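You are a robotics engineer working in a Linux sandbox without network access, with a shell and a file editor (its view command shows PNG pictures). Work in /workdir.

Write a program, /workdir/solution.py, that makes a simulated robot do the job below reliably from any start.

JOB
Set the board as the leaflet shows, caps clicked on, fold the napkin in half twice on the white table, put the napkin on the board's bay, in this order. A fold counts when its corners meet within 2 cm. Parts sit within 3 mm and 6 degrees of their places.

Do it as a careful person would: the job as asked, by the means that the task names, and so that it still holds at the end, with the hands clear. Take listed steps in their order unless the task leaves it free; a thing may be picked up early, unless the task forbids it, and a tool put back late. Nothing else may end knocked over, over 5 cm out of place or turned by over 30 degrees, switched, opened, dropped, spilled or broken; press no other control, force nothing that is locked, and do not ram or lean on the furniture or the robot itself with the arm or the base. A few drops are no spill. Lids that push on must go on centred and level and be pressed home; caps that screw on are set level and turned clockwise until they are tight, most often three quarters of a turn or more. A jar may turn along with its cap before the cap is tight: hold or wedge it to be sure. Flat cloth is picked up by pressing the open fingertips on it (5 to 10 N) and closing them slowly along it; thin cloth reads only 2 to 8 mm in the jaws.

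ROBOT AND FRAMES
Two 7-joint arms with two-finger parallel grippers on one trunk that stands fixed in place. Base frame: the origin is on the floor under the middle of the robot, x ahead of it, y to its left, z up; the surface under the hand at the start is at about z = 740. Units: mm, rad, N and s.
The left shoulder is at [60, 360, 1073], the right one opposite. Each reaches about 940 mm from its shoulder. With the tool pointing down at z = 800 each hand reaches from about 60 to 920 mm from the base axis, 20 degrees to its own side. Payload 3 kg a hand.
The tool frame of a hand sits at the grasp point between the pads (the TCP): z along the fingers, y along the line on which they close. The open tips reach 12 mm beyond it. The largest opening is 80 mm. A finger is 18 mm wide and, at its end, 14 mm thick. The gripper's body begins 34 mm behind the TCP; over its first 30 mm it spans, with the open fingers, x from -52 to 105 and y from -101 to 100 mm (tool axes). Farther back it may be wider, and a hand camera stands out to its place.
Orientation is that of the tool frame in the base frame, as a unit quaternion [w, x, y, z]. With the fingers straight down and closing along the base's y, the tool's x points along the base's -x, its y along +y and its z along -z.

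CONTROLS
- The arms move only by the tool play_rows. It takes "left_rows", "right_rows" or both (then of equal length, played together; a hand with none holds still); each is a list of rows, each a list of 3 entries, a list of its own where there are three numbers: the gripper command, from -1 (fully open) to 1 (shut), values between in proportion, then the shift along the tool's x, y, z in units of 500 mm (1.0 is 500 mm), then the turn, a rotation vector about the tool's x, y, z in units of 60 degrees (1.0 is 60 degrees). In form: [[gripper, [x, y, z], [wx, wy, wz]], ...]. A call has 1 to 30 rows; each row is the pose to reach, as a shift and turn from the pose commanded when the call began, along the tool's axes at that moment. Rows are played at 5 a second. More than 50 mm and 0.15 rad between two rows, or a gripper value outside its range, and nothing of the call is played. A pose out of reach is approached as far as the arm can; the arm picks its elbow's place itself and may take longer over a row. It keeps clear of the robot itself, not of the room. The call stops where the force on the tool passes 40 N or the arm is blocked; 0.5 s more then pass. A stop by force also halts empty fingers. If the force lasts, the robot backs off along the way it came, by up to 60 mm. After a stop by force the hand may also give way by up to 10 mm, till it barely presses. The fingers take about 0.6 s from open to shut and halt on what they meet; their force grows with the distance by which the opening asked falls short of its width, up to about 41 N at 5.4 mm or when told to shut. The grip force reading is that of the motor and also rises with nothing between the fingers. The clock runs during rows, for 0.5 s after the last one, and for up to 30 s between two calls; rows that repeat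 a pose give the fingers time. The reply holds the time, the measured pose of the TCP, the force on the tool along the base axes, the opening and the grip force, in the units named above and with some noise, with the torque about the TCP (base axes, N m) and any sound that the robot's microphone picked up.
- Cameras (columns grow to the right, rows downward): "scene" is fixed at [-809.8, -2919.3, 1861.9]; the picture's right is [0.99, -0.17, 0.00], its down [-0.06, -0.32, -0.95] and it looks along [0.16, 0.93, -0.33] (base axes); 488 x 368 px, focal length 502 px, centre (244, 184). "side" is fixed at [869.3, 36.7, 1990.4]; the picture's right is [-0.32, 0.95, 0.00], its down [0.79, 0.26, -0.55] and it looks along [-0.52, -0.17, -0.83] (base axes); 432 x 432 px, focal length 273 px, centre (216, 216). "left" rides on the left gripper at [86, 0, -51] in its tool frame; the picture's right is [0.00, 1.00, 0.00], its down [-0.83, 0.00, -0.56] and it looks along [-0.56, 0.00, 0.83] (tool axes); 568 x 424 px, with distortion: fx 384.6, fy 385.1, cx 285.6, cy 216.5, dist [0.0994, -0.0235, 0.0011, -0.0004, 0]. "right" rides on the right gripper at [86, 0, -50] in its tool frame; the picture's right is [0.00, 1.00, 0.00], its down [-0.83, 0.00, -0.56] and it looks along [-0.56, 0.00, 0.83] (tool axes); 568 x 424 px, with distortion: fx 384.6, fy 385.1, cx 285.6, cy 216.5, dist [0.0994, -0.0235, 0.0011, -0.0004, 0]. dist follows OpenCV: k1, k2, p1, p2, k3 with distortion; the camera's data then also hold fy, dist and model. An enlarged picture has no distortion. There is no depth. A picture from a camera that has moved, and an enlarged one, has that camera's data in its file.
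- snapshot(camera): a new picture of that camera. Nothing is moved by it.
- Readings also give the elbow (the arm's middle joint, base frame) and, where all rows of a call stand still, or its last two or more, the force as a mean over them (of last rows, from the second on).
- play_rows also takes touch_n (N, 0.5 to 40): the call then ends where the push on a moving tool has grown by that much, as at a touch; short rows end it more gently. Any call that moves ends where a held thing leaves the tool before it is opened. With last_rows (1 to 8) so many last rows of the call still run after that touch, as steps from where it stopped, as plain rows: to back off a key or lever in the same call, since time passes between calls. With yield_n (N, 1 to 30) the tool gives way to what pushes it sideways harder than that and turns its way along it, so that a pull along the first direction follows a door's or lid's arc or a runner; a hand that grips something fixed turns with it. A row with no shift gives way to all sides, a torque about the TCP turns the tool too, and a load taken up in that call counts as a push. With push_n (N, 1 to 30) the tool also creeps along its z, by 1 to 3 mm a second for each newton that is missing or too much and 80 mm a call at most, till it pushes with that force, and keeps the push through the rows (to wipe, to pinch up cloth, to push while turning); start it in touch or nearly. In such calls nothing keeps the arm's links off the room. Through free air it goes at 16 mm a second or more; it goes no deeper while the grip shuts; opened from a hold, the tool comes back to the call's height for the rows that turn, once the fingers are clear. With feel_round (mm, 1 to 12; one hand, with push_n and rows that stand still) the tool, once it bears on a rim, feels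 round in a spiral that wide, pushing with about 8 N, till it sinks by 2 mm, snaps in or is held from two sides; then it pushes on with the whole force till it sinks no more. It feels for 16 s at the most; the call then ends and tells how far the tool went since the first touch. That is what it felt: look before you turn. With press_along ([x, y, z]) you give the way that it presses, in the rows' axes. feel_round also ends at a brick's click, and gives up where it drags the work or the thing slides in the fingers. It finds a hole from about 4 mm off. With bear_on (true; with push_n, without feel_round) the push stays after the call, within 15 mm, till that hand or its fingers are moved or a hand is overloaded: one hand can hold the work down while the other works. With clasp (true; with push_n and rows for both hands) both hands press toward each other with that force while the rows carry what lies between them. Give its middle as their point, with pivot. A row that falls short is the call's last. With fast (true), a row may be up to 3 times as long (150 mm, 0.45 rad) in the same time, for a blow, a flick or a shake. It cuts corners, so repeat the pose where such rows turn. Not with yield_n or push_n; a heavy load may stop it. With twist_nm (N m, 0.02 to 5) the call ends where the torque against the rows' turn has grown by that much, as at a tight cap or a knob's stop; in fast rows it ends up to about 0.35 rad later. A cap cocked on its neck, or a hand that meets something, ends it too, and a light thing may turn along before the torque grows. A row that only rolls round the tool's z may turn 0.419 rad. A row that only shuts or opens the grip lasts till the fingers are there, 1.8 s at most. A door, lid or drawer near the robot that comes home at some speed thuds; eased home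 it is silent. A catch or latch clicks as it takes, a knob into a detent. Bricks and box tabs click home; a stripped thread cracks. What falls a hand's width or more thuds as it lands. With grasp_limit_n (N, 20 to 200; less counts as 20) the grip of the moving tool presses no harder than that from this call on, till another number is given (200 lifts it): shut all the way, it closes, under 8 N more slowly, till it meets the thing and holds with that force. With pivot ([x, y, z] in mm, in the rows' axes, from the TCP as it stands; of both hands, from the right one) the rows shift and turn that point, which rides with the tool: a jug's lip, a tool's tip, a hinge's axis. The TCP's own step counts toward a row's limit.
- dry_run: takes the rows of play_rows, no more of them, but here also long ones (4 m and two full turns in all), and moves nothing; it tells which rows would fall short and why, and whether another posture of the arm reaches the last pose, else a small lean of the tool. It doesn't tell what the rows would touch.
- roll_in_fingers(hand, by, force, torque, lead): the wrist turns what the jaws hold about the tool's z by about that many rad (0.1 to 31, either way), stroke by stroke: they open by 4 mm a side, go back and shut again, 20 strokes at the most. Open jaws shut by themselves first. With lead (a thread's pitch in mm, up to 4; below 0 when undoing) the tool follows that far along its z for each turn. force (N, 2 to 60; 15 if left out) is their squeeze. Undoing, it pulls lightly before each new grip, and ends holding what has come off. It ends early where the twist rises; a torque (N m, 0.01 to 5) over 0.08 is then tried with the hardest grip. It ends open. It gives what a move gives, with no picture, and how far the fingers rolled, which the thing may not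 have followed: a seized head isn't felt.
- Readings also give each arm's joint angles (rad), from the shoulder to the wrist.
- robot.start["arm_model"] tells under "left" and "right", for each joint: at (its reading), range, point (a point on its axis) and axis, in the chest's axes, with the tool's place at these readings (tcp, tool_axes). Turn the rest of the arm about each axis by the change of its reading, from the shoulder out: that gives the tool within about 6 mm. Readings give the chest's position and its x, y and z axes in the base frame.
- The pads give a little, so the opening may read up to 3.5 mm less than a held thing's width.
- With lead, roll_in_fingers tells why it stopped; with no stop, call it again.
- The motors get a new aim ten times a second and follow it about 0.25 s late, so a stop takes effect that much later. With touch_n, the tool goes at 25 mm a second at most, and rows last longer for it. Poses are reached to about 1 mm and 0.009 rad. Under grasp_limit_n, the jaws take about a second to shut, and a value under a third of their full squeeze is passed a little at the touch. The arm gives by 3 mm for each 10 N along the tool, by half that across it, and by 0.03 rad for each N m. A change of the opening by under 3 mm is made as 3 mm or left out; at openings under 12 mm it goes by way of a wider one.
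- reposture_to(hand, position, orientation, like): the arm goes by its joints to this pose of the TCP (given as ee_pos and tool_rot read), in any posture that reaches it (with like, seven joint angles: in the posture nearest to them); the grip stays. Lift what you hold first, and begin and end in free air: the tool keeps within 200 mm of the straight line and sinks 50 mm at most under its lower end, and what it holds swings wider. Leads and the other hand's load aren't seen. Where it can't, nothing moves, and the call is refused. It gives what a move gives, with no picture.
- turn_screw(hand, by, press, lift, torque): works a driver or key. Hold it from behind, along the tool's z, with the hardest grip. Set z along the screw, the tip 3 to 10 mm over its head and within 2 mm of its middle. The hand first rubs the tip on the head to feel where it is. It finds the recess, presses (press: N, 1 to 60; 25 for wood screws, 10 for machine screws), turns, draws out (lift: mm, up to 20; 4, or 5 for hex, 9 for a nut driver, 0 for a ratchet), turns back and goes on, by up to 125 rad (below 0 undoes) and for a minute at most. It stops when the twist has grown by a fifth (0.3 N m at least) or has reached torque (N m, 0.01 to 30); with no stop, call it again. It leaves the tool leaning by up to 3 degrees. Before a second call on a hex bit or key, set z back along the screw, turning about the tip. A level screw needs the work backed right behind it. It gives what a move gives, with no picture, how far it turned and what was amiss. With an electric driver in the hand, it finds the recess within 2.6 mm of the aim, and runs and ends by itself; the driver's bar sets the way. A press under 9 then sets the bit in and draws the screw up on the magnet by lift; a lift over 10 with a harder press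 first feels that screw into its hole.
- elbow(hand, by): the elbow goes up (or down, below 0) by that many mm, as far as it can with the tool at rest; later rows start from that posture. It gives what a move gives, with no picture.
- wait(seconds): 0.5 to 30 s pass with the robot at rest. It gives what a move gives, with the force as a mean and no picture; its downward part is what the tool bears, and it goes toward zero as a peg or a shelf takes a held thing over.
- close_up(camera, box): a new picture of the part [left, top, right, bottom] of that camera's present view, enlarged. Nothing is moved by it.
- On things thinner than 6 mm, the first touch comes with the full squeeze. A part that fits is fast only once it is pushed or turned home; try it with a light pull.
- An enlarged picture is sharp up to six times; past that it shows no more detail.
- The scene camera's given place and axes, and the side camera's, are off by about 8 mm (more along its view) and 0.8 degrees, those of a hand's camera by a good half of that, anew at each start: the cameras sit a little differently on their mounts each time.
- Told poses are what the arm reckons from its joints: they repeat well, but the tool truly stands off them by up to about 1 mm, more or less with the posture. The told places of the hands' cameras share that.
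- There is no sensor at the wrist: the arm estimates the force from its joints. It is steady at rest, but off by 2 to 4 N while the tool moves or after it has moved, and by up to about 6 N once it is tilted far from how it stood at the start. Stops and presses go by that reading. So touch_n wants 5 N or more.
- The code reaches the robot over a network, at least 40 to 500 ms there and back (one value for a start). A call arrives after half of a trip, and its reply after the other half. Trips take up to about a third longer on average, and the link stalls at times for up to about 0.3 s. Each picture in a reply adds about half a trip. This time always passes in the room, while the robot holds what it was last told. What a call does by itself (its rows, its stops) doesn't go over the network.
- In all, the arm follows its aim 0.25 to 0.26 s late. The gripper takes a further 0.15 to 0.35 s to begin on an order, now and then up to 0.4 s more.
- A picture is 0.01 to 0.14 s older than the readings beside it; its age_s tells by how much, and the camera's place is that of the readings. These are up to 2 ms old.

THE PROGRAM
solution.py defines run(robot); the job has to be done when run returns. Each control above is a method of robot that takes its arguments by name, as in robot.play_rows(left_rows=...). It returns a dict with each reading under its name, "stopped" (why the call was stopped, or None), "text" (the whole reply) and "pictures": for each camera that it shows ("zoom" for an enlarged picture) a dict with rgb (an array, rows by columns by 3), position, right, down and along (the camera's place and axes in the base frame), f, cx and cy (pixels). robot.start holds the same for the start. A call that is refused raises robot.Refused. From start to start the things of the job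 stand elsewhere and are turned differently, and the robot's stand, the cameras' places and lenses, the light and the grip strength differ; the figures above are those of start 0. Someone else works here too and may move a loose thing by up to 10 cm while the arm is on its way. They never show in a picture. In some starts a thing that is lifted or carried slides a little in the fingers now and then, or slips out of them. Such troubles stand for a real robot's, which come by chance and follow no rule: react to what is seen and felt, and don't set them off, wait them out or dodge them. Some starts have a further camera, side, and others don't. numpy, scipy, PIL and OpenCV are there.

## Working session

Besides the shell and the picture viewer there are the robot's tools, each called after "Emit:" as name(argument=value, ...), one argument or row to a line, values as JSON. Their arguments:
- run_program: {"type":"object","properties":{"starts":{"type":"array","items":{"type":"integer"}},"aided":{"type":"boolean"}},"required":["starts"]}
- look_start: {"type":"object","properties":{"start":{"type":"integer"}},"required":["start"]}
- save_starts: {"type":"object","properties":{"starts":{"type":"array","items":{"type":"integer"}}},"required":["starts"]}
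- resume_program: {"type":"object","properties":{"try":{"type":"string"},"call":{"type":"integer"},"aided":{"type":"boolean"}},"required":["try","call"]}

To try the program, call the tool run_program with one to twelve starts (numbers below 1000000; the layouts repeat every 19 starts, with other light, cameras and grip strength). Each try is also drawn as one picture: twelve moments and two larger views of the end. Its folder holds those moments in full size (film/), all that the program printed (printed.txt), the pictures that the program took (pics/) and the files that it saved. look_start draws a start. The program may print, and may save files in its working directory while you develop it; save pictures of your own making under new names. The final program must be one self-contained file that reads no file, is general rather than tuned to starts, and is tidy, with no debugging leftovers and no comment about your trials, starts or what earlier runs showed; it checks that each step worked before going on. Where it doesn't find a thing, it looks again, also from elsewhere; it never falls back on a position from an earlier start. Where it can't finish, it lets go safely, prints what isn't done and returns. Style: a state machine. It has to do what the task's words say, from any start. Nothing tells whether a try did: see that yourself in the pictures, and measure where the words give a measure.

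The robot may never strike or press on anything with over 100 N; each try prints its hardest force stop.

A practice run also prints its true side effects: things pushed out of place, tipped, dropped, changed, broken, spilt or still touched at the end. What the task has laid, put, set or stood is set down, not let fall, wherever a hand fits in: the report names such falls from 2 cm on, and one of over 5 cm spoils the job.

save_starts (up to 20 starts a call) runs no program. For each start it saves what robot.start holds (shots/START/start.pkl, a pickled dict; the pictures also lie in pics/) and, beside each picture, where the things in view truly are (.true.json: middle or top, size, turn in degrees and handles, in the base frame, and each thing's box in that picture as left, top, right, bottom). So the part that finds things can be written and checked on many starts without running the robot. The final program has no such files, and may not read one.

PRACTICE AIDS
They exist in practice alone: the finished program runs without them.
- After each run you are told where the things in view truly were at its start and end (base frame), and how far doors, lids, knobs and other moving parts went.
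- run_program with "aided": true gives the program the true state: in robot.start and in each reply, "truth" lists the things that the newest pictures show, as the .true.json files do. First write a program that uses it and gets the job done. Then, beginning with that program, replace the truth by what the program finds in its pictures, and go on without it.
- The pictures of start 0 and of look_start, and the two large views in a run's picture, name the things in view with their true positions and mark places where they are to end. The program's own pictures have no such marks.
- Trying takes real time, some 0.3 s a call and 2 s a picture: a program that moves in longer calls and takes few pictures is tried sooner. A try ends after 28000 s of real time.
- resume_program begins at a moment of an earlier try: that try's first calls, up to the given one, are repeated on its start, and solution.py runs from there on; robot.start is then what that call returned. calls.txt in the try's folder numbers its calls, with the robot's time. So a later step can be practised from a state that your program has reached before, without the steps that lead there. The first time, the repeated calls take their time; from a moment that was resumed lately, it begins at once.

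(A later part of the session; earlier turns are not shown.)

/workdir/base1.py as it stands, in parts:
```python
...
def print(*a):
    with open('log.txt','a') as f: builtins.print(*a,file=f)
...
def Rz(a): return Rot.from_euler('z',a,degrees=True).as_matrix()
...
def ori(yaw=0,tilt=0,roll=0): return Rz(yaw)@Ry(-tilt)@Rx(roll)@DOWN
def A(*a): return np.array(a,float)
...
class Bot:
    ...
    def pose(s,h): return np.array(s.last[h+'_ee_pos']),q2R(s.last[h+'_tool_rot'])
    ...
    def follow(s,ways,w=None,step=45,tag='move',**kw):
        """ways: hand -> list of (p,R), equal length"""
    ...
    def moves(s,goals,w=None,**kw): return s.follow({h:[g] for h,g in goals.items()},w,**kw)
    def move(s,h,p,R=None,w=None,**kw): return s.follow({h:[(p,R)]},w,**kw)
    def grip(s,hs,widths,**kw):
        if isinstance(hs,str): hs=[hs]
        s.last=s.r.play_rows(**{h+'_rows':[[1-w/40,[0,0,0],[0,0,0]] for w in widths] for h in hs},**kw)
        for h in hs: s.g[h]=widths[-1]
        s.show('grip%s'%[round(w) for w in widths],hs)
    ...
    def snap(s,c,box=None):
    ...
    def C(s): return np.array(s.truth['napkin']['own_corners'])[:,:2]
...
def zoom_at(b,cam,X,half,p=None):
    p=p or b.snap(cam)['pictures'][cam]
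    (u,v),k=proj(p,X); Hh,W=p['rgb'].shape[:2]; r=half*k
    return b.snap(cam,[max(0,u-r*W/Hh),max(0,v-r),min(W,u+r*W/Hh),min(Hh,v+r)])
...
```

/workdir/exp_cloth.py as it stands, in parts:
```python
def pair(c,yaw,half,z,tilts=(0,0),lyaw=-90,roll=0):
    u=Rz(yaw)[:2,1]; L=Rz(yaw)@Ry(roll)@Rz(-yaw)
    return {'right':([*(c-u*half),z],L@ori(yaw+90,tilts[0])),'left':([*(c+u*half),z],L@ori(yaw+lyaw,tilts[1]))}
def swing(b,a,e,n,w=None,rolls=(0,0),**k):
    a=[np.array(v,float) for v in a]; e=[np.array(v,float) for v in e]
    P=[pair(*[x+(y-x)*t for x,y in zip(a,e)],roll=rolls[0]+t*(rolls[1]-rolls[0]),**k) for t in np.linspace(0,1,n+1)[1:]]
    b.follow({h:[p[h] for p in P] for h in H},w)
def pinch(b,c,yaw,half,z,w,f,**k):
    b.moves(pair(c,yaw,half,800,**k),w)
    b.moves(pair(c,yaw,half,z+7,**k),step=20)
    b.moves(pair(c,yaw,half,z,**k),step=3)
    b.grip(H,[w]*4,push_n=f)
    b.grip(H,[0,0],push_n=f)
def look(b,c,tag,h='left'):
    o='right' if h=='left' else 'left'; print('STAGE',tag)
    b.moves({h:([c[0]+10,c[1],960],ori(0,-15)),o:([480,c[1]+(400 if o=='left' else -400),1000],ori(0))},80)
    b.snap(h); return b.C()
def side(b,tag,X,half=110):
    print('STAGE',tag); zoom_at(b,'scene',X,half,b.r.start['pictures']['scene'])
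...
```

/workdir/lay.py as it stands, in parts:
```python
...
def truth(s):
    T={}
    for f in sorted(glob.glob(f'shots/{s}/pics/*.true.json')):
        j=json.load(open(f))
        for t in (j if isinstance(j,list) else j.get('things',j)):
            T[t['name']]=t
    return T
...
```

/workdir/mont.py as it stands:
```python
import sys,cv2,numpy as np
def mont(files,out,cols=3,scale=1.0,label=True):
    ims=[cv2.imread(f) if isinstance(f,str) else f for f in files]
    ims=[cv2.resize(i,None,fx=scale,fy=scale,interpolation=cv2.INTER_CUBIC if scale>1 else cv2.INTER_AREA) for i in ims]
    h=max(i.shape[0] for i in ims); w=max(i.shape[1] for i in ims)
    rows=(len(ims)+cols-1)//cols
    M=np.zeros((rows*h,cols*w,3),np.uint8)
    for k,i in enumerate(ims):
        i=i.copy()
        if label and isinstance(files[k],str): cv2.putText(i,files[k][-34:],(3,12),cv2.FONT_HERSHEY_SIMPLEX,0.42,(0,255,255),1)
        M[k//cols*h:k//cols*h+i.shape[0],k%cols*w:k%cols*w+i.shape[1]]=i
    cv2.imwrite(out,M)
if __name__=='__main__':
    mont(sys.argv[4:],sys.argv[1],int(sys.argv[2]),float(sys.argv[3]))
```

View /workdir/v/a.png

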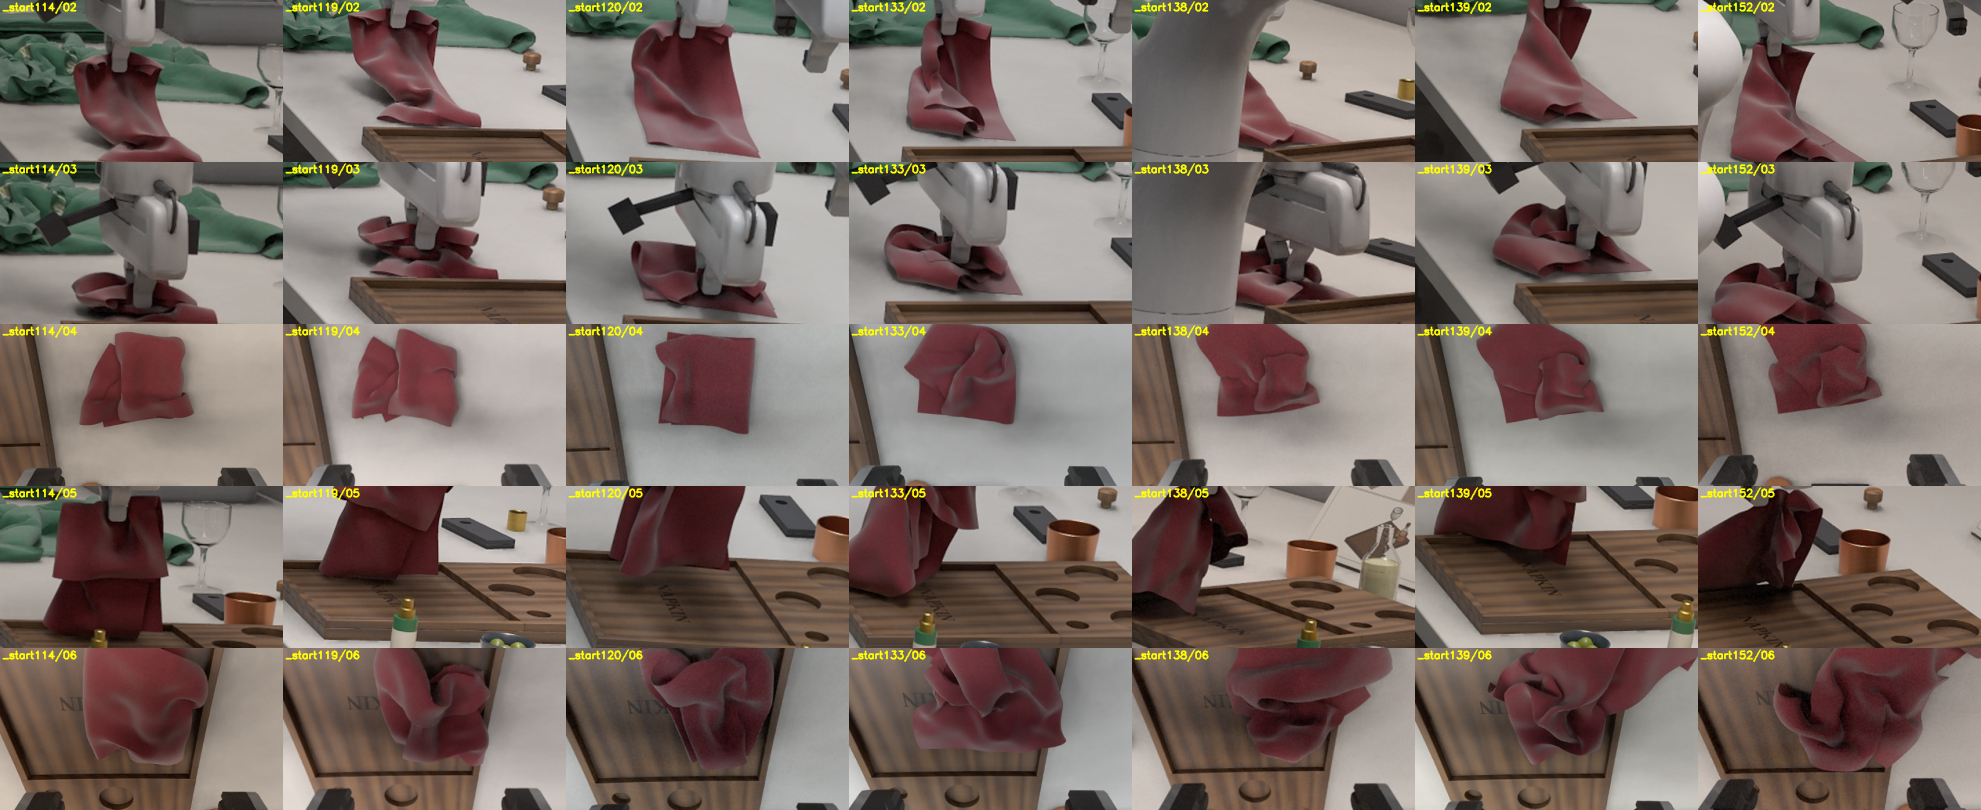

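```bash
cd /workdir
cat > exp3.py <<'E'
def red_pts(o,z):
    p=list(o['pictures'].values())[0]; im=cv2.GaussianBlur(p['rgb'].astype(np.float32),(0,0),0.7)
    m=(im[...,0]>1.45*im[...,1])&(im[...,0]>1.3*im[...,2])&(im[...,0]>25)&(im[...,2]>0.85*im[...,1])
    n,lab,st,_=cv2.connectedComponentsWithStats(cv2.morphologyEx(m.astype(np.uint8),cv2.MORPH_OPEN,np.ones((3,3))))
    v,u=np.nonzero(lab==1+np.argmax(st[1:,4]))
    K=np.array([[p['f'],0,p['cx']],[0,p['fy'],p['cy']],[0,0,1]])
    xy=cv2.undistortPoints(np.stack([u,v],1).astype(float)[:,None],K,np.array(p['dist']))[:,0]
    d=xy[:,:1]*p['right']+xy[:,1:]*p['down']+p['along']
    return (p['position']+d*((z-p['position'][2])/d[:,2:]))[:,:2]
def fold1b(b,P):
    B=np.array(b.truth['martini board']['centre'][:2]); C=b.C(); c=C.mean(0)
    I=[int(np.argmax((C-c)@d_)) for d_ in([-1,-1],[-1,1],[1,-1],[1,1])]; nr,nl,fr,fl=C[I]
    yaw=np.degrees(np.arctan2(*(fr+fl-nr-nl)[::-1]))
    c=c+P['bias']*Rz(yaw)[:2,0]; half=116; w=54; Y=P.get('Y',90)
    b.moves(pair(c,yaw,half+10,900)); pinch(b,c,yaw,half,753,w,10)
    hang=131-w/2+P['bias']/2; top=752+hang+22
    swing(b,(c,yaw,half,753),(c,yaw,half,top),11)
    ex=-Rz(Y)[:2,0]; end=B+A(-55,165); st=end-1.35*hang*ex
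    swing(b,(c,yaw,half,top),(st,Y,half,top),14)
    swing(b,(st,Y,half,top),(end,Y,half,758),18)
    b.grip(H,[30,80,80])
    swing(b,(end,Y,half,758),(end,Y,half,900),4)
    swing(b,(end,Y,half,900),(end,0,half+60,940),8)
    return B,I,end-45*ex
def ridge2(b,P):
    B,I,c=fold1b(b,P); print('STAGE fold1')
    b.moves({'left':([c[0],c[1]+10,950],ori(-90,-20)),'right':([c[0],c[1]-300,960],ori(90))},80)
    X=red_pts(b.snap('left'),742); C=b.C()[I]; bot=C[:2]; topl=C[2:]
    ex=bot[0]-bot[1]; ex/=np.linalg.norm(ex); ey=A(-ex[1],ex[0]); yaw=np.degrees(np.arctan2(ex[1],ex[0])); m=bot.mean(0)
    S=(X-m)@np.stack([ex,ey],1)
    k=[S[np.argmax(S@d)] for d in([1,1],[-1,1])]; off=(k[0]+k[1])/2; S-=off
    mid=abs(S[:,0])<30; e_open=np.percentile(S[mid,1],99.7); e_fold=np.percentile(S[mid,1],0.3)
    print('yaw %.1f'%yaw,'protrude',((bot-topl)@ey).round(1),'along',((bot-topl)@ex).round(1),'cam off',off,'open %.1f fold %.1f'%(e_open,e_fold))
    yl=e_open+9-P['over']; yr=e_fold+P['inset']; half=(yl-yr)/2; c=m+ey*(yl+yr)/2+ex*P.get('bias2',3); print('half %.1f'%half)
    k=dict(tilts=P['tilts']); w=P['w']; f=P['f']
    b.moves(pair(c,yaw,half+30,880,**k),w); b.moves(pair(c,yaw,half,800,**k)); b.moves(pair(c,yaw,half,760,**k),step=20); b.moves(pair(c,yaw,half,753.5,**k),step=3)
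    b.grip(H,[w]*4,push_n=f); print('STAGE down'); b.snap('left'); b.grip(H,[0,0],push_n=f); print('STAGE pinch'); b.snap('left')
    hang=131-w/2; top=752+hang+22
    swing(b,(c,yaw,half,753),(c,yaw,half,top),11,**k)
    end=A(B[0]-120,c[1]); st=end+A(1.35*hang,0)
    swing(b,(c,yaw,half,top),(st,0,half,top),6,**k); side(b,'hang',[*st,820])
    swing(b,(st,0,half,top),(end,0,half,760),18,**k)
    b.grip(H,[30,70,70]); swing(b,(end,0,half,760),(end,0,half+30,900),5,**k)
    look(b,end+A(45,0),'fold2')
E
cat > par.py <<'E'
Z=dict(fn=ridge2,bias=8.5,over=9,inset=11,tilts=(0,-2),w=52,f=11)
PARAMS={171:Z,176:Z,177:{**Z,'over':6},188:{**Z,'over':13},190:{**Z,'over':13,'f':18},195:{**Z,'bias':10.5,'over':11},196:{**Z,'f':18},207:{**Z,'inset':6,'tilts':(-2,-4),'over':7}}
E
cat base1.py exp_cloth.py exp3.py par.py > solution.py; python3 -c "import ast;ast.parse(open('solution.py').read())"
```

```text
(no output)
```

Emit:
run_program(
  starts=[171,176,177,188,190,195,196,207],
  aided=true,
)

```text
start 171: the program ran to its end; ended at 67 s after 30 calls; force stops 0; side effects: none; picture: runs/018_start171/film.png
truly, at the start (base frame, mm): small martini glass middle [675.0, 221.0, 796.0], turned 63.0 degrees; copper cup middle [652.0, -4.0, 761.0], turned 176.0 degrees; olive dish middle [451.0, -311.0, 753.0], turned 173.0 degrees; vermouth atomiser middle [384.0, -331.0, 778.0], turned -99.0 degrees; small carafe middle [777.0, -339.0, 784.0], turned -33.0 degrees; carafe stopper middle [765.0, 179.0, 752.0], turned 30.0 degrees; atomiser cap middle [721.0, -190.0, 752.0], turned -12.0 degrees; napkin middle [478.0, 105.0, 740.0], its own corners [[345.0, 241.0, 741.0], [341.0, -19.0, 742.0], [604.0, -26.0, 741.0], [608.0, 234.0, 741.0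]], 100% lying open; white table top [675.0, 410.0, 740.0], turned 90.0 degrees; board's bay top [450.0, -160.0, 753.0], turned -90.0 degrees; lemon bitters bottle middle [525.0, -495.0, 792.0], turned 12.0 degrees; plum bitters bottle middle [607.0, -495.0, 792.0], turned 12.0 degrees; small holder middle [660.0, 104.0, 746.0], turned -90.0 degrees; orange bitters bottle middle [690.0, -495.0, 792.0], turned 0.0 degrees; martini board middle [515.0, -160.0, 751.0], turned -90.0 degrees
truly, at the end (base frame, mm): small martini glass middle [675.0, 221.0, 796.0], turned 63.0 degrees; copper cup middle [652.0, -4.0, 761.0], turned 176.0 degrees; olive dish middle [451.0, -311.0, 753.0], turned 173.0 degrees; vermouth atomiser middle [384.0, -331.0, 778.0], turned -99.0 degrees; small carafe middle [777.0, -339.0, 784.0], turned -33.0 degrees; atomiser cap middle [721.0, -190.0, 752.0], turned -12.0 degrees; napkin middle [433.0, 51.0, 747.0], its own corners [[496.0, 106.0, 741.0], [506.0, 134.0, 741.0], [498.0, 105.0, 742.0], [446.0, 61.0, 741.0]], 31% lying open; white table top [675.0, 410.0, 740.0], turned 90.0 degrees; board's bay top [450.0, -160.0, 753.0], turned -90.0 degrees; lemon bitters bottle middle [525.0, -495.0, 792.0], turned 12.0 degrees; orange dasher middle [464.0, -520.0, 772.0], turned 90.0 degrees; plum bitters bottle middle [607.0, -495.0, 792.0], turned 12.0 degrees; small holder middle [660.0, 104.0, 746.0], turned -90.0 degrees; martini board middle [515.0, -160.0, 751.0], turned -90.0 degrees; blue dust cap middle [412.0, -520.0, 757.0], turned 90.0 degrees; orange bitters bottle middle [690.0, -495.0, 792.0], turned 0.0 degrees

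start 176: the program ran to its end; ended at 65 s after 30 calls; force stops 0; side effects: none; picture: runs/018_start176/film.png
truly, at the start (base frame, mm): small martini glass middle [817.0, 171.0, 796.0], turned 115.0 degrees; copper cup middle [769.0, -1.0, 761.0], turned -139.0 degrees; olive dish middle [547.0, -333.0, 753.0], turned -118.0 degrees; vermouth atomiser middle [438.0, -355.0, 778.0], turned -178.0 degrees; small carafe middle [777.0, -99.0, 784.0], turned 155.0 degrees; carafe stopper middle [727.0, 289.0, 752.0], turned 71.0 degrees; atomiser cap middle [782.0, 162.0, 752.0], turned 30.0 degrees; napkin middle [517.0, 113.0, 740.0], its own corners [[362.0, 224.0, 741.0], [402.0, -32.0, 742.0], [662.0, 5.0, 741.0], [622.0, 262.0, 741.0]], 100% lying open; white table top [725.0, 410.0, 740.0], turned 90.0 degrees; board's bay top [500.0, -160.0, 753.0], turned -90.0 degrees; small holder middle [717.0, 124.0, 746.0], turned -83.0 degrees; martini board middle [565.0, -160.0, 751.0], turned -90.0 degrees; lemon bitters bottle middle [575.0, -495.0, 792.0], turned 12.0 degrees; plum bitters bottle middle [657.0, -495.0, 792.0], turned 12.0 degrees; orange bitters bottle middle [740.0, -495.0, 792.0], turned 0.0 degrees
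truly, at the end (base frame, mm): small martini glass middle [817.0, 171.0, 796.0], turned 115.0 degrees; copper cup middle [769.0, -1.0, 761.0], turned -139.0 degrees; olive dish middle [547.0, -333.0, 753.0], turned -118.0 degrees; vermouth atomiser middle [438.0, -355.0, 778.0], turned -178.0 degrees; small carafe middle [777.0, -99.0, 784.0], turned 155.0 degrees; atomiser cap middle [782.0, 162.0, 752.0], turned 30.0 degrees; napkin middle [514.0, 48.0, 746.0], its own corners [[566.0, 98.0, 741.0], [581.0, 75.0, 741.0], [583.0, 92.0, 761.0], [544.0, 129.0, 741.0]], 32% lying open; white table top [725.0, 410.0, 740.0], turned 90.0 degrees; board's bay top [500.0, -160.0, 753.0], turned -90.0 degrees; lemon bitters bottle middle [575.0, -495.0, 792.0], turned 12.0 degrees; orange dasher middle [514.0, -520.0, 772.0], turned 90.0 degrees; blue dust cap middle [462.0, -520.0, 757.0], turned 90.0 degrees; small holder middle [717.0, 124.0, 746.0], turned -83.0 degrees; martini board middle [565.0, -160.0, 751.0], turned -90.0 degrees; plum bitters bottle middle [657.0, -495.0, 792.0], turned 12.0 degrees; purple dasher middle [514.0, -620.0, 772.0], turned 90.0 degrees

start 177: the program ran to its end; ended at 61 s after 30 calls; force stops 0; side effects: none; picture: runs/018_start177/film.png
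truly, at the start (base frame, mm): small martini glass middle [814.0, 234.0, 796.0], turned 113.0 degrees; copper cup middle [731.0, -46.0, 761.0], turned 79.0 degrees; olive dish middle [473.0, -387.0, 753.0], turned 62.0 degrees; vermouth atomiser middle [561.0, -405.0, 778.0], turned 94.0 degrees; small carafe middle [714.0, -374.0, 784.0], turned -126.0 degrees; carafe stopper middle [737.0, 184.0, 752.0], turned 158.0 degrees; atomiser cap middle [798.0, 13.0, 752.0], turned -44.0 degrees; napkin middle [521.0, 96.0, 740.0], its own corners [[396.0, 239.0, 741.0], [377.0, -20.0, 742.0], [639.0, -42.0, 741.0], [658.0, 217.0, 741.0]], 100% lying open; white table top [725.0, 360.0, 740.0], turned 90.0 degrees; board's bay top [500.0, -210.0, 753.0], turned -90.0 degrees; small holder middle [710.0, 54.0, 746.0], turned -90.0 degrees; martini board middle [565.0, -210.0, 751.0], turned -90.0 degrees; lemon bitters bottle middle [575.0, -545.0, 792.0], turned 12.0 degrees; orange dasher middle [514.0, -570.0, 772.0], turned 90.0 degrees; plum bitters bottle middle [657.0, -545.0, 792.0], turned 12.0 degrees; orange bitters bottle middle [740.0, -545.0, 792.0], turned 0.0 degrees
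truly, at the end (base frame, mm): small martini glass middle [814.0, 234.0, 796.0], turned 113.0 degrees; copper cup middle [731.0, -46.0, 761.0], turned 79.0 degrees; olive dish middle [473.0, -387.0, 753.0], turned 62.0 degrees; vermouth atomiser middle [561.0, -405.0, 778.0], turned 94.0 degrees; small carafe middle [714.0, -374.0, 784.0], turned -126.0 degrees; carafe stopper middle [737.0, 184.0, 752.0], turned 158.0 degrees; napkin middle [505.0, 1.0, 748.0], its own corners [[539.0, 34.0, 741.0], [551.0, 40.0, 741.0], [568.0, 64.0, 750.0], [536.0, 70.0, 741.0]], 30% lying open; white table top [725.0, 360.0, 740.0], turned 90.0 degrees; board's bay top [500.0, -210.0, 753.0], turned -90.0 degrees; lemon bitters bottle middle [575.0, -545.0, 792.0], turned 12.0 degrees; small holder middle [710.0, 54.0, 746.0], turned -90.0 degrees; orange dasher middle [514.0, -570.0, 772.0], turned 90.0 degrees; blue dust cap middle [462.0, -570.0, 757.0], turned 90.0 degrees; martini board middle [565.0, -210.0, 751.0], turned -90.0 degrees; plum bitters bottle middle [657.0, -545.0, 792.0], turned 12.0 degrees; green dasher middle [514.0, -620.0, 772.0], turned 90.0 degrees

start 188: the program ran to its end; ended at 65 s after 30 calls; force stops 0; side effects: none; picture: runs/018_start188/film.png
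truly, at the start (base frame, mm): small martini glass middle [758.0, 90.0, 796.0], turned 47.0 degrees; copper cup middle [646.0, 294.0, 761.0], turned 114.0 degrees; olive dish middle [359.0, -368.0, 753.0], turned 112.0 degrees; vermouth atomiser middle [708.0, -418.0, 778.0], turned 26.0 degrees; small carafe middle [433.0, -362.0, 784.0], turned 0.0 degrees; carafe stopper middle [641.0, 171.0, 752.0], turned 93.0 degrees; atomiser cap middle [642.0, 218.0, 752.0], turned 118.0 degrees; napkin middle [461.0, 66.0, 740.0], its own corners [[313.0, 186.0, 741.0], [340.0, -73.0, 742.0], [601.0, -49.0, 741.0], [575.0, 209.0, 741.0]], 100% lying open; white table top [675.0, 360.0, 740.0], turned 90.0 degrees; board's bay top [450.0, -210.0, 753.0], turned -90.0 degrees; small holder middle [660.0, 54.0, 746.0], turned -90.0 degrees; martini board middle [515.0, -210.0, 751.0], turned -90.0 degrees; lemon bitters bottle middle [525.0, -545.0, 792.0], turned 12.0 degrees; orange dasher middle [464.0, -570.0, 772.0], turned 90.0 degrees; plum bitters bottle middle [607.0, -545.0, 792.0], turned 12.0 degrees; orange bitters bottle middle [690.0, -545.0, 792.0], turned 0.0 degrees
truly, at the end (base frame, mm): small martini glass middle [758.0, 90.0, 796.0], turned 47.0 degrees; copper cup middle [646.0, 294.0, 761.0], turned 114.0 degrees; olive dish middle [359.0, -368.0, 753.0], turned 112.0 degrees; vermouth atomiser middle [708.0, -418.0, 778.0], turned 26.0 degrees; small carafe middle [433.0, -362.0, 784.0], turned 0.0 degrees; carafe stopper middle [641.0, 171.0, 752.0], turned 93.0 degrees; napkin middle [456.0, -3.0, 746.0], its own corners [[497.0, 49.0, 741.0], [503.0, 31.0, 741.0], [519.0, 49.0, 760.0], [483.0, 79.0, 741.0]], 31% lying open; board's bay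 top [450.0, -210.0, 753.0], turned -90.0 degrees; lemon bitters bottle middle [525.0, -545.0, 792.0], turned 12.0 degrees; orange dasher middle [464.0, -570.0, 772.0], turned 90.0 degrees; plum bitters bottle middle [607.0, -545.0, 792.0], turned 12.0 degrees; small holder middle [660.0, 54.0, 746.0], turned -90.0 degrees; martini board middle [515.0, -210.0, 751.0], turned -90.0 degrees; orange bitters bottle middle [690.0, -545.0, 792.0], turned 0.0 degrees; dasher holder middle [438.0, -695.0, 747.0], turned -90.0 degrees; red dasher middle [464.0, -720.0, 772.0], turned 90.0 degrees

start 190: the program ran to its end; ended at 66 s after 30 calls; force stops 0; side effects: none; picture: runs/018_start190/film.png
truly, at the start (base frame, mm): small martini glass middle [675.0, 222.0, 796.0], turned 63.0 degrees; copper cup middle [652.0, -3.0, 761.0], turned 176.0 degrees; olive dish middle [451.0, -311.0, 753.0], turned 174.0 degrees; vermouth atomiser middle [384.0, -330.0, 778.0], turned -99.0 degrees; small carafe middle [777.0, -339.0, 784.0], turned -33.0 degrees; carafe stopper middle [765.0, 179.0, 752.0], turned 30.0 degrees; atomiser cap middle [721.0, -190.0, 752.0], turned -12.0 degrees; napkin middle [478.0, 105.0, 740.0], its own corners [[345.0, 241.0, 741.0], [341.0, -19.0, 742.0], [604.0, -26.0, 741.0], [608.0, 234.0, 741.0]], 100% lying open; white table top [675.0, 410.0, 740.0], turned 90.0 degrees; board's bay top [450.0, -160.0, 753.0], turned -90.0 degrees; martini board middle [515.0, -160.0, 751.0], turned -90.0 degrees; lemon bitters bottle middle [525.0, -495.0, 792.0], turned 12.0 degrees; small holder middle [660.0, 104.0, 746.0], turned -90.0 degrees; plum bitters bottle middle [607.0, -495.0, 792.0], turned 12.0 degrees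; orange bitters bottle middle [690.0, -495.0, 792.0], turned 0.0 degrees; dasher holder middle [438.0, -645.0, 747.0], turned -90.0 degrees
truly, at the end (base frame, mm): small martini glass middle [675.0, 222.0, 796.0], turned 63.0 degrees; copper cup middle [652.0, -3.0, 761.0], turned 176.0 degrees; olive dish middle [451.0, -311.0, 753.0], turned 174.0 degrees; vermouth atomiser middle [384.0, -330.0, 778.0], turned -99.0 degrees; small carafe middle [777.0, -339.0, 784.0], turned -33.0 degrees; carafe stopper middle [765.0, 179.0, 752.0], turned 30.0 degrees; atomiser cap middle [721.0, -190.0, 752.0], turned -12.0 degrees; napkin middle [475.0, 17.0, 748.0], its own corners [[475.0, 37.0, 741.0], [572.0, 22.0, 741.0], [515.0, 99.0, 741.0], [505.0, 61.0, 741.0]], 31% lying open; white table top [675.0, 410.0, 740.0], turned 90.0 degrees; board's bay top [450.0, -160.0, 753.0], turned -90.0 degrees; lemon bitters bottle middle [525.0, -495.0, 792.0], turned 12.0 degrees; orange dasher middle [464.0, -520.0, 772.0], turned 90.0 degrees; plum bitters bottle middle [607.0, -495.0, 792.0], turned 12.0 degrees; small holder middle [660.0, 104.0, 746.0], turned -90.0 degrees; martini board middle [515.0, -160.0, 751.0], turned -90.0 degrees; orange bitters bottle middle [690.0, -495.0, 792.0], turned 0.0 degrees

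start 195: the program ran to its end; ended at 66 s after 30 calls; force stops 0; side effects: none; picture: runs/018_start195/film.png
truly, at the start (base frame, mm): small martini glass middle [817.0, 171.0, 796.0], turned 115.0 degrees; copper cup middle [769.0, -1.0, 761.0], turned -139.0 degrees; olive dish middle [547.0, -333.0, 753.0], turned -118.0 degrees; vermouth atomiser middle [438.0, -355.0, 778.0], turned -178.0 degrees; small carafe middle [777.0, -99.0, 784.0], turned 155.0 degrees; carafe stopper middle [727.0, 289.0, 752.0], turned 71.0 degrees; atomiser cap middle [782.0, 162.0, 752.0], turned 30.0 degrees; napkin middle [517.0, 113.0, 740.0], its own corners [[362.0, 224.0, 741.0], [402.0, -32.0, 742.0], [662.0, 5.0, 741.0], [622.0, 262.0, 741.0]], 100% lying open; white table top [725.0, 410.0, 740.0], turned 90.0 degrees; board's bay top [500.0, -160.0, 753.0], turned -90.0 degrees; martini board middle [565.0, -160.0, 751.0], turned -90.0 degrees; small holder middle [717.0, 124.0, 746.0], turned -83.0 degrees; lemon bitters bottle middle [575.0, -495.0, 792.0], turned 12.0 degrees; orange dasher middle [514.0, -520.0, 772.0], turned 90.0 degrees; blue dust cap middle [462.0, -520.0, 757.0], turned 90.0 degrees; plum bitters bottle middle [657.0, -495.0, 792.0], turned 12.0 degrees
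truly, at the end (base frame, mm): small martini glass middle [817.0, 171.0, 796.0], turned 115.0 degrees; copper cup middle [769.0, -1.0, 761.0], turned -139.0 degrees; olive dish middle [547.0, -333.0, 753.0], turned -118.0 degrees; vermouth atomiser middle [438.0, -355.0, 778.0], turned -178.0 degrees; small carafe middle [777.0, -99.0, 784.0], turned 155.0 degrees; atomiser cap middle [782.0, 162.0, 752.0], turned 30.0 degrees; napkin middle [512.0, 61.0, 745.0], its own corners [[560.0, 140.0, 741.0], [541.0, 152.0, 741.0], [548.0, 135.0, 743.0], [575.0, 99.0, 741.0]], 30% lying open; white table top [725.0, 410.0, 740.0], turned 90.0 degrees; board's bay top [500.0, -160.0, 753.0], turned -90.0 degrees; lemon bitters bottle middle [575.0, -495.0, 792.0], turned 12.0 degrees; orange dasher middle [514.0, -520.0, 772.0], turned 90.0 degrees; blue dust cap middle [462.0, -520.0, 757.0], turned 90.0 degrees; small holder middle [717.0, 124.0, 746.0], turned -83.0 degrees; martini board middle [565.0, -160.0, 751.0], turned -90.0 degrees; plum bitters bottle middle [657.0, -495.0, 792.0], turned 12.0 degrees; green dasher middle [514.0, -570.0, 772.0], turned 90.0 degrees

start 196: the program ran to its end; ended at 64 s after 30 calls; force stops 0; side effects: none; picture: runs/018_start196/film.png
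truly, at the start (base frame, mm): small martini glass middle [814.0, 234.0, 796.0], turned 113.0 degrees; copper cup middle [731.0, -46.0, 761.0], turned 79.0 degrees; olive dish middle [473.0, -387.0, 753.0], turned 62.0 degrees; vermouth atomiser middle [561.0, -405.0, 778.0], turned 94.0 degrees; small carafe middle [714.0, -374.0, 784.0], turned -126.0 degrees; carafe stopper middle [737.0, 184.0, 752.0], turned 158.0 degrees; atomiser cap middle [798.0, 13.0, 752.0], turned -44.0 degrees; napkin middle [521.0, 96.0, 740.0], its own corners [[396.0, 239.0, 741.0], [377.0, -20.0, 742.0], [639.0, -42.0, 741.0], [658.0, 217.0, 741.0]], 100% lying open; white table top [725.0, 360.0, 740.0], turned 90.0 degrees; board's bay top [500.0, -210.0, 753.0], turned -90.0 degrees; martini board middle [565.0, -210.0, 751.0], turned -90.0 degrees; small holder middle [710.0, 54.0, 746.0], turned -90.0 degrees; lemon bitters bottle middle [575.0, -545.0, 792.0], turned 12.0 degrees; plum bitters bottle middle [657.0, -545.0, 792.0], turned 12.0 degrees; orange bitters bottle middle [740.0, -545.0, 792.0], turned 0.0 degrees
truly, at the end (base frame, mm): small martini glass middle [814.0, 234.0, 796.0], turned 113.0 degrees; copper cup middle [731.0, -46.0, 761.0], turned 79.0 degrees; olive dish middle [473.0, -387.0, 753.0], turned 62.0 degrees; vermouth atomiser middle [561.0, -405.0, 778.0], turned 94.0 degrees; small carafe middle [714.0, -374.0, 784.0], turned -126.0 degrees; napkin middle [503.0, -25.0, 749.0], its own corners [[502.0, -1.0, 741.0], [564.0, 33.0, 741.0], [576.0, 10.0, 741.0], [522.0, 11.0, 741.0]], 27% lying open; white table top [725.0, 360.0, 740.0], turned 90.0 degrees; board's bay top [500.0, -210.0, 753.0], turned -90.0 degrees; lemon bitters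 bottle middle [575.0, -545.0, 792.0], turned 12.0 degrees; orange dasher middle [514.0, -570.0, 772.0], turned 90.0 degrees; blue dust cap middle [462.0, -570.0, 757.0], turned 90.0 degrees; small holder middle [710.0, 54.0, 746.0], turned -90.0 degrees; martini board middle [565.0, -210.0, 751.0], turned -90.0 degrees; plum bitters bottle middle [657.0, -545.0, 792.0], turned 12.0 degrees; green dasher middle [514.0, -620.0, 772.0], turned 90.0 degrees; orange bitters bottle middle [740.0, -545.0, 792.0], turned 0.0 degrees

start 207: the program ran to its end; ended at 66 s after 30 calls; force stops 0; side effects: none; picture: runs/018_start207/film.png
truly, at the start (base frame, mm): small martini glass middle [758.0, 90.0, 796.0], turned 47.0 degrees; copper cup middle [646.0, 294.0, 761.0], turned 114.0 degrees; olive dish middle [359.0, -368.0, 753.0], turned 112.0 degrees; vermouth atomiser middle [708.0, -418.0, 778.0], turned 26.0 degrees; small carafe middle [433.0, -362.0, 784.0], turned 0.0 degrees; carafe stopper middle [641.0, 171.0, 752.0], turned 93.0 degrees; atomiser cap middle [642.0, 218.0, 752.0], turned 118.0 degrees; napkin middle [461.0, 66.0, 740.0], its own corners [[313.0, 186.0, 741.0], [340.0, -73.0, 742.0], [601.0, -49.0, 741.0], [575.0, 209.0, 741.0]], 100% lying open; white table top [675.0, 360.0, 740.0], turned 90.0 degrees; board's bay top [450.0, -210.0, 753.0], turned -90.0 degrees; martini board middle [515.0, -210.0, 751.0], turned -90.0 degrees; small holder middle [660.0, 54.0, 746.0], turned -90.0 degrees; lemon bitters bottle middle [525.0, -545.0, 792.0], turned 12.0 degrees; plum bitters bottle middle [607.0, -545.0, 792.0], turned 12.0 degrees; orange bitters bottle middle [690.0, -545.0, 792.0], turned 0.0 degrees
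truly, at the end (base frame, mm): small martini glass middle [758.0, 90.0, 796.0], turned 47.0 degrees; copper cup middle [646.0, 294.0, 761.0], turned 114.0 degrees; olive dish middle [359.0, -368.0, 753.0], turned 112.0 degrees; vermouth atomiser middle [708.0, -418.0, 778.0], turned 26.0 degrees; small carafe middle [433.0, -362.0, 784.0], turned 0.0 degrees; napkin middle [451.0, -7.0, 746.0], its own corners [[525.0, 41.0, 741.0], [532.0, 35.0, 741.0], [527.0, 25.0, 742.0], [504.0, 48.0, 741.0]], 28% lying open; white table top [675.0, 360.0, 740.0], turned 90.0 degrees; board's bay top [450.0, -210.0, 753.0], turned -90.0 degrees; lemon bitters bottle middle [525.0, -545.0, 792.0], turned 12.0 degrees; orange dasher middle [464.0, -570.0, 772.0], turned 90.0 degrees; plum bitters bottle middle [607.0, -545.0, 792.0], turned 12.0 degrees; small holder middle [660.0, 54.0, 746.0], turned -90.0 degrees; blue dust cap middle [412.0, -570.0, 757.0], turned 90.0 degrees; martini board middle [515.0, -210.0, 751.0], turned -90.0 degrees; orange bitters bottle middle [690.0, -545.0, 792.0], turned 0.0 degrees; dasher holder middle [438.0, -695.0, 747.0], turned -90.0 degrees
```

```bash
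cd /workdir; python3 cl.py 018 0.5
```

```text
== runs/018_start171
{'bias': 8.5, 'over': 9, 'inset': 11, 'tilts': (0, -2), 'w': 52, 'f': 11}
  fold1       [[331,135,741],[592,131,741],[590,103,742],[330,101,742]] 756.0 0.54 spread 264 | 79.6/0.1 80.1/0.1
   yaw -0.9 protrude [28. 34.] along [1.6 0.5] cam off [ 7.6 -2.3] open -4.7 fold -141.2
  down        [[334,134,741],[593,124,741],[592,98,742],[333,96,742]] 763.0 0.54 spread 262 | 52.0/0.0 51.5/0.5
  pinch       [[356,133,741],[570,126,741],[570,97,742],[352,91,742]] 775.0 0.44 spread 221 | 4.9/6.0 1.8/38.9
  hang        [[535,111,752],[548,125,754],[554,93,771],[517,73,765]] 896.0 0.13 spread 62 | 2.1/38.9 1.8/38.9
  fold2       [[496,106,741],[506,134,741],[498,105,742],[446,61,741]] 773.0 0.31 spread 94 | 79.8/0.1 80.1/0.1
== runs/018_start176
{'bias': 8.5, 'over': 9, 'inset': 11, 'tilts': (0, -2), 'w': 52, 'f': 11}
  fold1       [[370,119,741],[630,135,741],[646,102,741],[387,118,742]] 755.0 0.54 spread 277 | 80.1/0.0 80.1/0.0
   yaw 3.5 protrude [33.9  2. ] along [-13.9 -16.9] cam off [ 1.1 -0.7] open -5.4 fold -135.2
  down        [[370,119,741],[630,134,741],[647,103,741],[388,118,742]] 760.0 0.54 spread 277 | 51.9/0.1 51.9/0.0
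  pinch       [[381,114,741],[626,122,741],[627,101,742],[413,123,742]] 763.0 0.47 spread 246 | 2.6/32.6 1.8/32.3
  hang        [[553,99,741],[565,89,741],[616,93,751],[589,126,769]] 882.0 0.1 spread 64 | 2.6/31.7 1.8/32.3
  fold2       [[566,98,741],[581,75,741],[583,92,761],[544,129,741]] 761.0 0.32 spread 65 | 79.9/0.0 79.6/0.0
== runs/018_start177
{'bias': 8.5, 'over': 6, 'inset': 11, 'tilts': (0, -2), 'w': 52, 'f': 11}
  fold1       [[365,59,741],[617,100,741],[634,86,741],[378,60,742]] 754.0 0.54 spread 270 | 80.1/0.2 80.1/0.0
   yaw 9.2 protrude [16.5  1.1] along [-14.5 -13. ] cam off [ 1.7 -0.5] open -0.6 fold -134.1
  down        [[364,58,741],[617,101,741],[634,86,741],[377,58,742]] 755.0 0.55 spread 271 | 51.9/0.1 51.9/0.1
  pinch       [[385,58,741],[598,98,741],[613,80,741],[397,57,742]] 759.0 0.45 spread 229 | 2.9/27.7 10.8/27.1
  hang        [[551,33,741],[561,40,741],[605,64,757],[572,71,771]] 884.0 0.11 spread 64 | 2.9/27.2 10.8/27.1
  fold2       [[539,34,741],[551,40,741],[568,64,750],[536,70,741]] 762.0 0.3 spread 43 | 79.6/0.0 80.1/0.1
== runs/018_start188
{'bias': 8.5, 'over': 13, 'inset': 11, 'tilts': (0, -2), 'w': 52, 'f': 11}
  fold1       [[318,67,741],[578,84,741],[595,52,741],[336,68,741]] 755.0 0.54 spread 277 | 80.0/0.0 80.0/0.0
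   yaw 3.7 protrude [33.   0.2] along [-14.9 -18. ] cam off [ 2.7 -3.2] open -4.0 fold -130.1
  down        [[318,67,741],[578,84,741],[595,53,741],[336,67,741]] 759.0 0.55 spread 277 | 52.1/0.5 52.0/0.1
  pinch       [[329,61,741],[574,72,741],[576,50,742],[362,73,741]] 762.0 0.48 spread 247 | 3.6/8.3 2.0/27.9
  hang        [[490,43,741],[505,35,741],[549,38,744],[534,78,770]] 880.0 0.11 spread 63 | 3.6/8.1 1.8/27.7
  fold2       [[497,49,741],[503,31,741],[519,49,760],[483,79,741]] 762.0 0.31 spread 52 | 79.8/0.1 79.8/0.0
== runs/018_start190
{'bias': 8.5, 'over': 13, 'inset': 11, 'tilts': (0, -2), 'w': 52, 'f': 18}
  fold1       [[307,102,741],[565,133,741],[575,103,741],[333,98,742]] 756.0 0.55 spread 268 | 79.8/0.1 80.0/0.1
   yaw 6.9 protrude [31.   7.1] along [ -6.3 -25.3] cam off [2.4 0.3] open -3.7 fold -127.2
  down        [[309,101,741],[565,129,741],[578,101,741],[328,94,742]] 754.0 0.55 spread 269 | 52.1/0.1 51.9/0.3
  pinch       [[334,112,741],[542,132,741],[557,100,741],[341,94,742]] 784.0 0.43 spread 223 | 2.9/9.6 6.9/8.4
  !! move t=51.7 r=182 stopped in row 5 (left hand): the held thing left the tool; the commanded pose is now the measured one r [450.6, 1.0, 798.3] F=[0.8, -2.2, -0.5] w=2.1 gf=7.6 l [438.6, 110.9, 801.0]
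  hang        [[462,28,741],[561,10,741],[542,74,749],[504,58,741]] 880.0 0.18 spread 101 | 2.1/7.6 0.0/23.9
  fold2       [[475,37,741],[572,22,741],[515,99,741],[505,61,741]] 775.0 0.31 spread 98 | 80.0/0.1 80.0/0.1
== runs/018_start195
{'bias': 10.5, 'over': 11, 'inset': 11, 'tilts': (0, -2), 'w': 52, 'f': 11}
  fold1       [[381,133,741],[642,129,741],[641,103,742],[382,100,742]] 756.0 0.54 spread 262 | 79.9/0.0 79.9/0.0
   yaw -0.9 protrude [26. 33.] along [ 0.6 -1.5] cam off [-1.6 -0.5] open -4.7 fold -134.8
  down        [[381,132,741],[638,122,741],[638,99,741],[379,94,742]] 762.0 0.55 spread 261 | 51.8/0.5 52.2/0.2
  pinch       [[402,133,741],[597,136,741],[611,114,744],[388,79,742]] 778.0 0.45 spread 226 | 7.9/16.1 1.4/40.0
  hang        [[564,127,744],[591,137,775],[605,119,777],[572,85,741]] 882.0 0.12 spread 65 | 1.8/40.1 1.4/39.4
  fold2       [[560,140,741],[541,152,741],[548,135,743],[575,99,741]] 761.0 0.3 spread 63 | 79.9/0.0 79.9/0.0
== runs/018_start196
{'bias': 8.5, 'over': 9, 'inset': 11, 'tilts': (0, -2), 'w': 52, 'f': 18}
  fold1       [[372,66,741],[632,68,741],[646,53,741],[386,67,742]] 754.0 0.53 spread 274 | 80.1/0.1 80.1/0.1
   yaw 0.4 protrude [15.1 -0.9] along [-13.9 -14. ] cam off [ 0.4 -3.3] open 1.4 fold -130.2
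  down        [[373,67,741],[632,69,741],[646,53,741],[387,66,742]] 754.0 0.53 spread 273 | 52.0/0.0 52.0/0.7
  pinch       [[399,70,741],[612,72,741],[623,56,741],[412,66,742]] 760.0 0.44 spread 224 | 6.1/5.9 4.8/4.5
  !! move t=50.4 r=181 stopped in row 4 (left hand): the held thing left the tool; the commanded pose is now the measured one r [503.3, -54.2, 782.2] F=[1.7, -0.5, -0.6] w=5.1 gf=1.3 l [502.5, 70.8, 782.3]
  hang        [[530,-10,741],[576,21,741],[570,12,741],[550,6,746]] 878.0 0.14 spread 55 | 2.6/42.1 0.0/33.1
  fold2       [[502,-1,741],[564,33,741],[576,10,741],[522,11,741]] 771.0 0.27 spread 75 | 80.1/0.0 79.6/0.1
== runs/018_start207
{'bias': 8.5, 'over': 7, 'inset': 6, 'tilts': (-2, -4), 'w': 52, 'f': 11}
  fold1       [[317,66,741],[577,81,741],[593,50,741],[334,67,741]] 756.0 0.55 spread 276 | 80.0/0.1 80.0/0.0
   yaw 3.3 protrude [31.9 -0. ] along [-14.2 -17. ] cam off [6.1 2.6] open -2.5 fold -130.7
  down        [[317,66,741],[577,81,741],[593,50,741],[335,67,741]] 759.0 0.54 spread 276 | 52.0/0.0 52.0/0.0
  pinch       [[339,69,741],[557,81,741],[571,53,741],[359,69,741]] 762.0 0.45 spread 233 | 5.0/4.2 3.8/3.3
  !! move t=50.3 r=173 stopped in row 4 (left hand): the held thing left the tool; the commanded pose is now the measured one r [456.3, -51.9, 781.9] F=[0.5, -0.3, -2.0] w=2.5 gf=30.8 l [449.6, 75.0, 781.6
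  hang        [[514,44,741],[537,36,741],[554,14,741],[519,38,744]] 882.0 0.12 spread 50 | 2.5/30.8 0.0/24.7
  fold2       [[525,41,741],[532,35,741],[527,25,742],[504,48,741]] 759.0 0.28 spread 33 | 80.0/0.1 79.8/0.0
```

View /workdir/v/a.png

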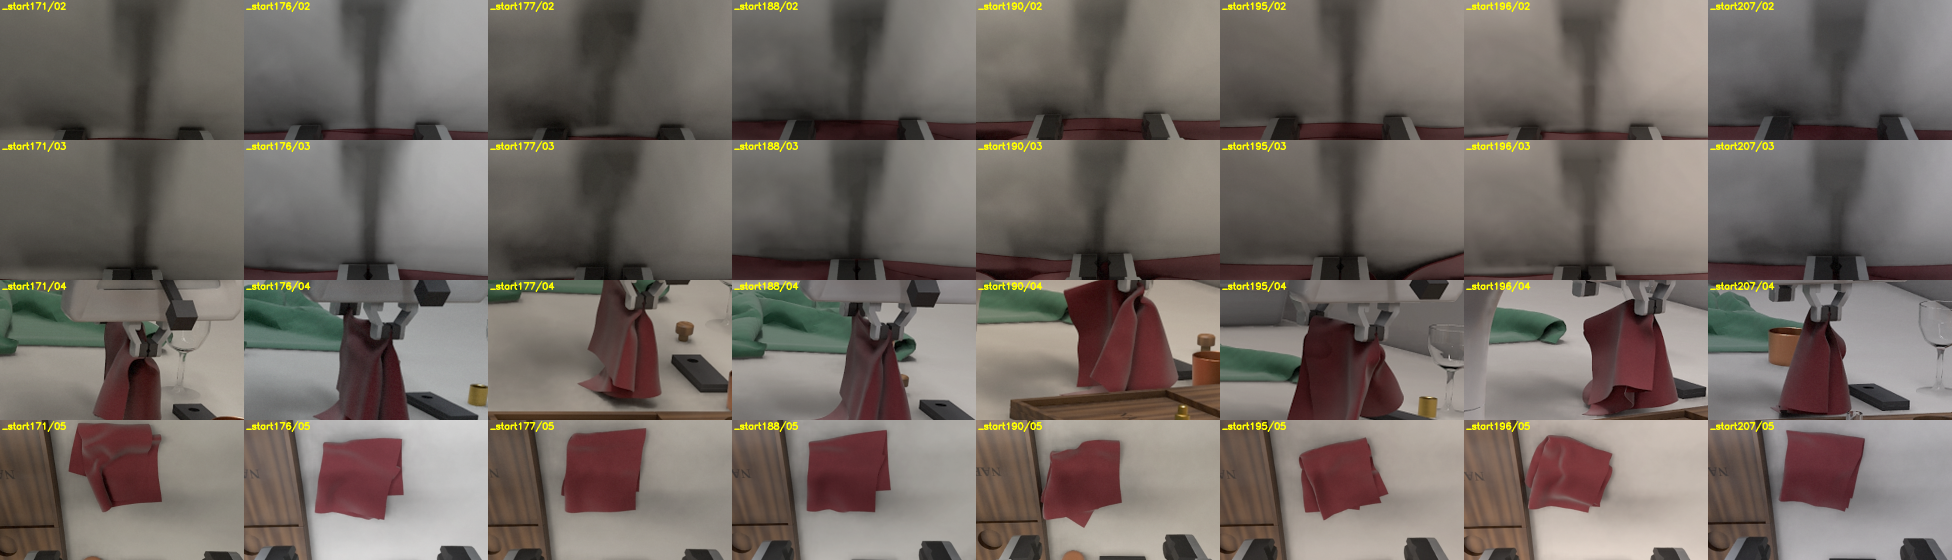

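```bash
cd /workdir
cat > exp4.py <<'E'
def main(b):
    h='left'; b.snap(h); s=-1
    for f,tilt in[(4,0),(8,0),(14,0),(22,0),(30,0),(8,-12),(14,-12),(22,-12)]:
        C=b.C(); c=C.mean(0)-A(40,0); R=ori(0,tilt)
        b.move(h,[*c,775],R,70,tag='-'); b.move(h,[*c,757],R,step=8,tag='-'); b.grip(h,[70]*5,push_n=f)
        p,R=b.pose(h); b.follow({h:[(p+A(s*14,0,0),R)]},step=3,push_n=f,tag='slide'); q=b.pose(h)[0]
        b.move(h,[*q[:2],800],step=20,tag='-'); b.snap(h) ; zoom_at(b,'scene',[*c,760],150,SC) if 0 else 0
        print('RES',f,tilt,'hand',(q-p).round(1),'corners',(b.C()-C)[:,0]); s=-s
E
cat base1.py exp4.py > solution.py
```

```text
(no output)
```

Emit:
resume_program(
  try="016_start95",
  call=12,
  aided=true,
)

```text
start 95: the program ran to its end; ended at 104 s after 49 calls; force stops 0; side effects: none; picture: runs/019_start95/film.png
truly, at the start (base frame, mm): small martini glass middle [675.0, 222.0, 796.0], turned 63.0 degrees; copper cup middle [652.0, -3.0, 761.0], turned 176.0 degrees; olive dish middle [451.0, -311.0, 753.0], turned 174.0 degrees; vermouth atomiser middle [384.0, -330.0, 778.0], turned -99.0 degrees; small carafe middle [777.0, -339.0, 784.0], turned -33.0 degrees; carafe stopper middle [765.0, 179.0, 752.0], turned 30.0 degrees; atomiser cap middle [721.0, -190.0, 752.0], turned -12.0 degrees; napkin middle [478.0, 105.0, 740.0], its own corners [[345.0, 241.0, 741.0], [341.0, -19.0, 742.0], [604.0, -26.0, 741.0], [608.0, 234.0, 741.0]], 100% lying open; white table top [675.0, 410.0, 740.0], turned 90.0 degrees; board's bay top [450.0, -160.0, 753.0], turned -90.0 degrees; martini board middle [515.0, -160.0, 751.0], turned -90.0 degrees; lemon bitters bottle middle [525.0, -495.0, 792.0],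 turned 12.0 degrees; small holder middle [660.0, 104.0, 746.0], turned -90.0 degrees; plum bitters bottle middle [607.0, -495.0, 792.0], turned 12.0 degrees; orange bitters bottle middle [690.0, -495.0, 792.0], turned 0.0 degrees; leaflet middle [927.0, -136.0, 873.0], turned -91.0 degrees
truly, at the end (base frame, mm): small martini glass middle [675.0, 222.0, 796.0], turned 63.0 degrees; copper cup middle [652.0, -3.0, 761.0], turned 176.0 degrees; olive dish middle [451.0, -311.0, 753.0], turned 174.0 degrees; vermouth atomiser middle [384.0, -330.0, 778.0], turned -99.0 degrees; small carafe middle [777.0, -339.0, 784.0], turned -33.0 degrees; atomiser cap middle [721.0, -190.0, 752.0], turned -12.0 degrees; napkin middle [452.0, 122.0, 742.0], its own corners [[511.0, 255.0, 741.0], [511.0, -5.0, 741.0], [517.0, -4.0, 742.0], [509.0, 255.0, 742.0]], 52% lying open; white table top [675.0, 410.0, 740.0], turned 90.0 degrees; board's bay top [450.0, -160.0, 753.0], turned -90.0 degrees; small holder middle [660.0, 104.0, 746.0], turned -90.0 degrees; martini board middle [515.0, -160.0, 751.0], turned -90.0 degrees; lemon bitters bottle middle [525.0, -495.0, 792.0], turned 12.0 degrees; plum bitters bottle middle [607.0, -495.0, 792.0], turned 12.0 degrees; orange bitters bottle middle [690.0, -495.0, 792.0], turned 0.0 degrees
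```

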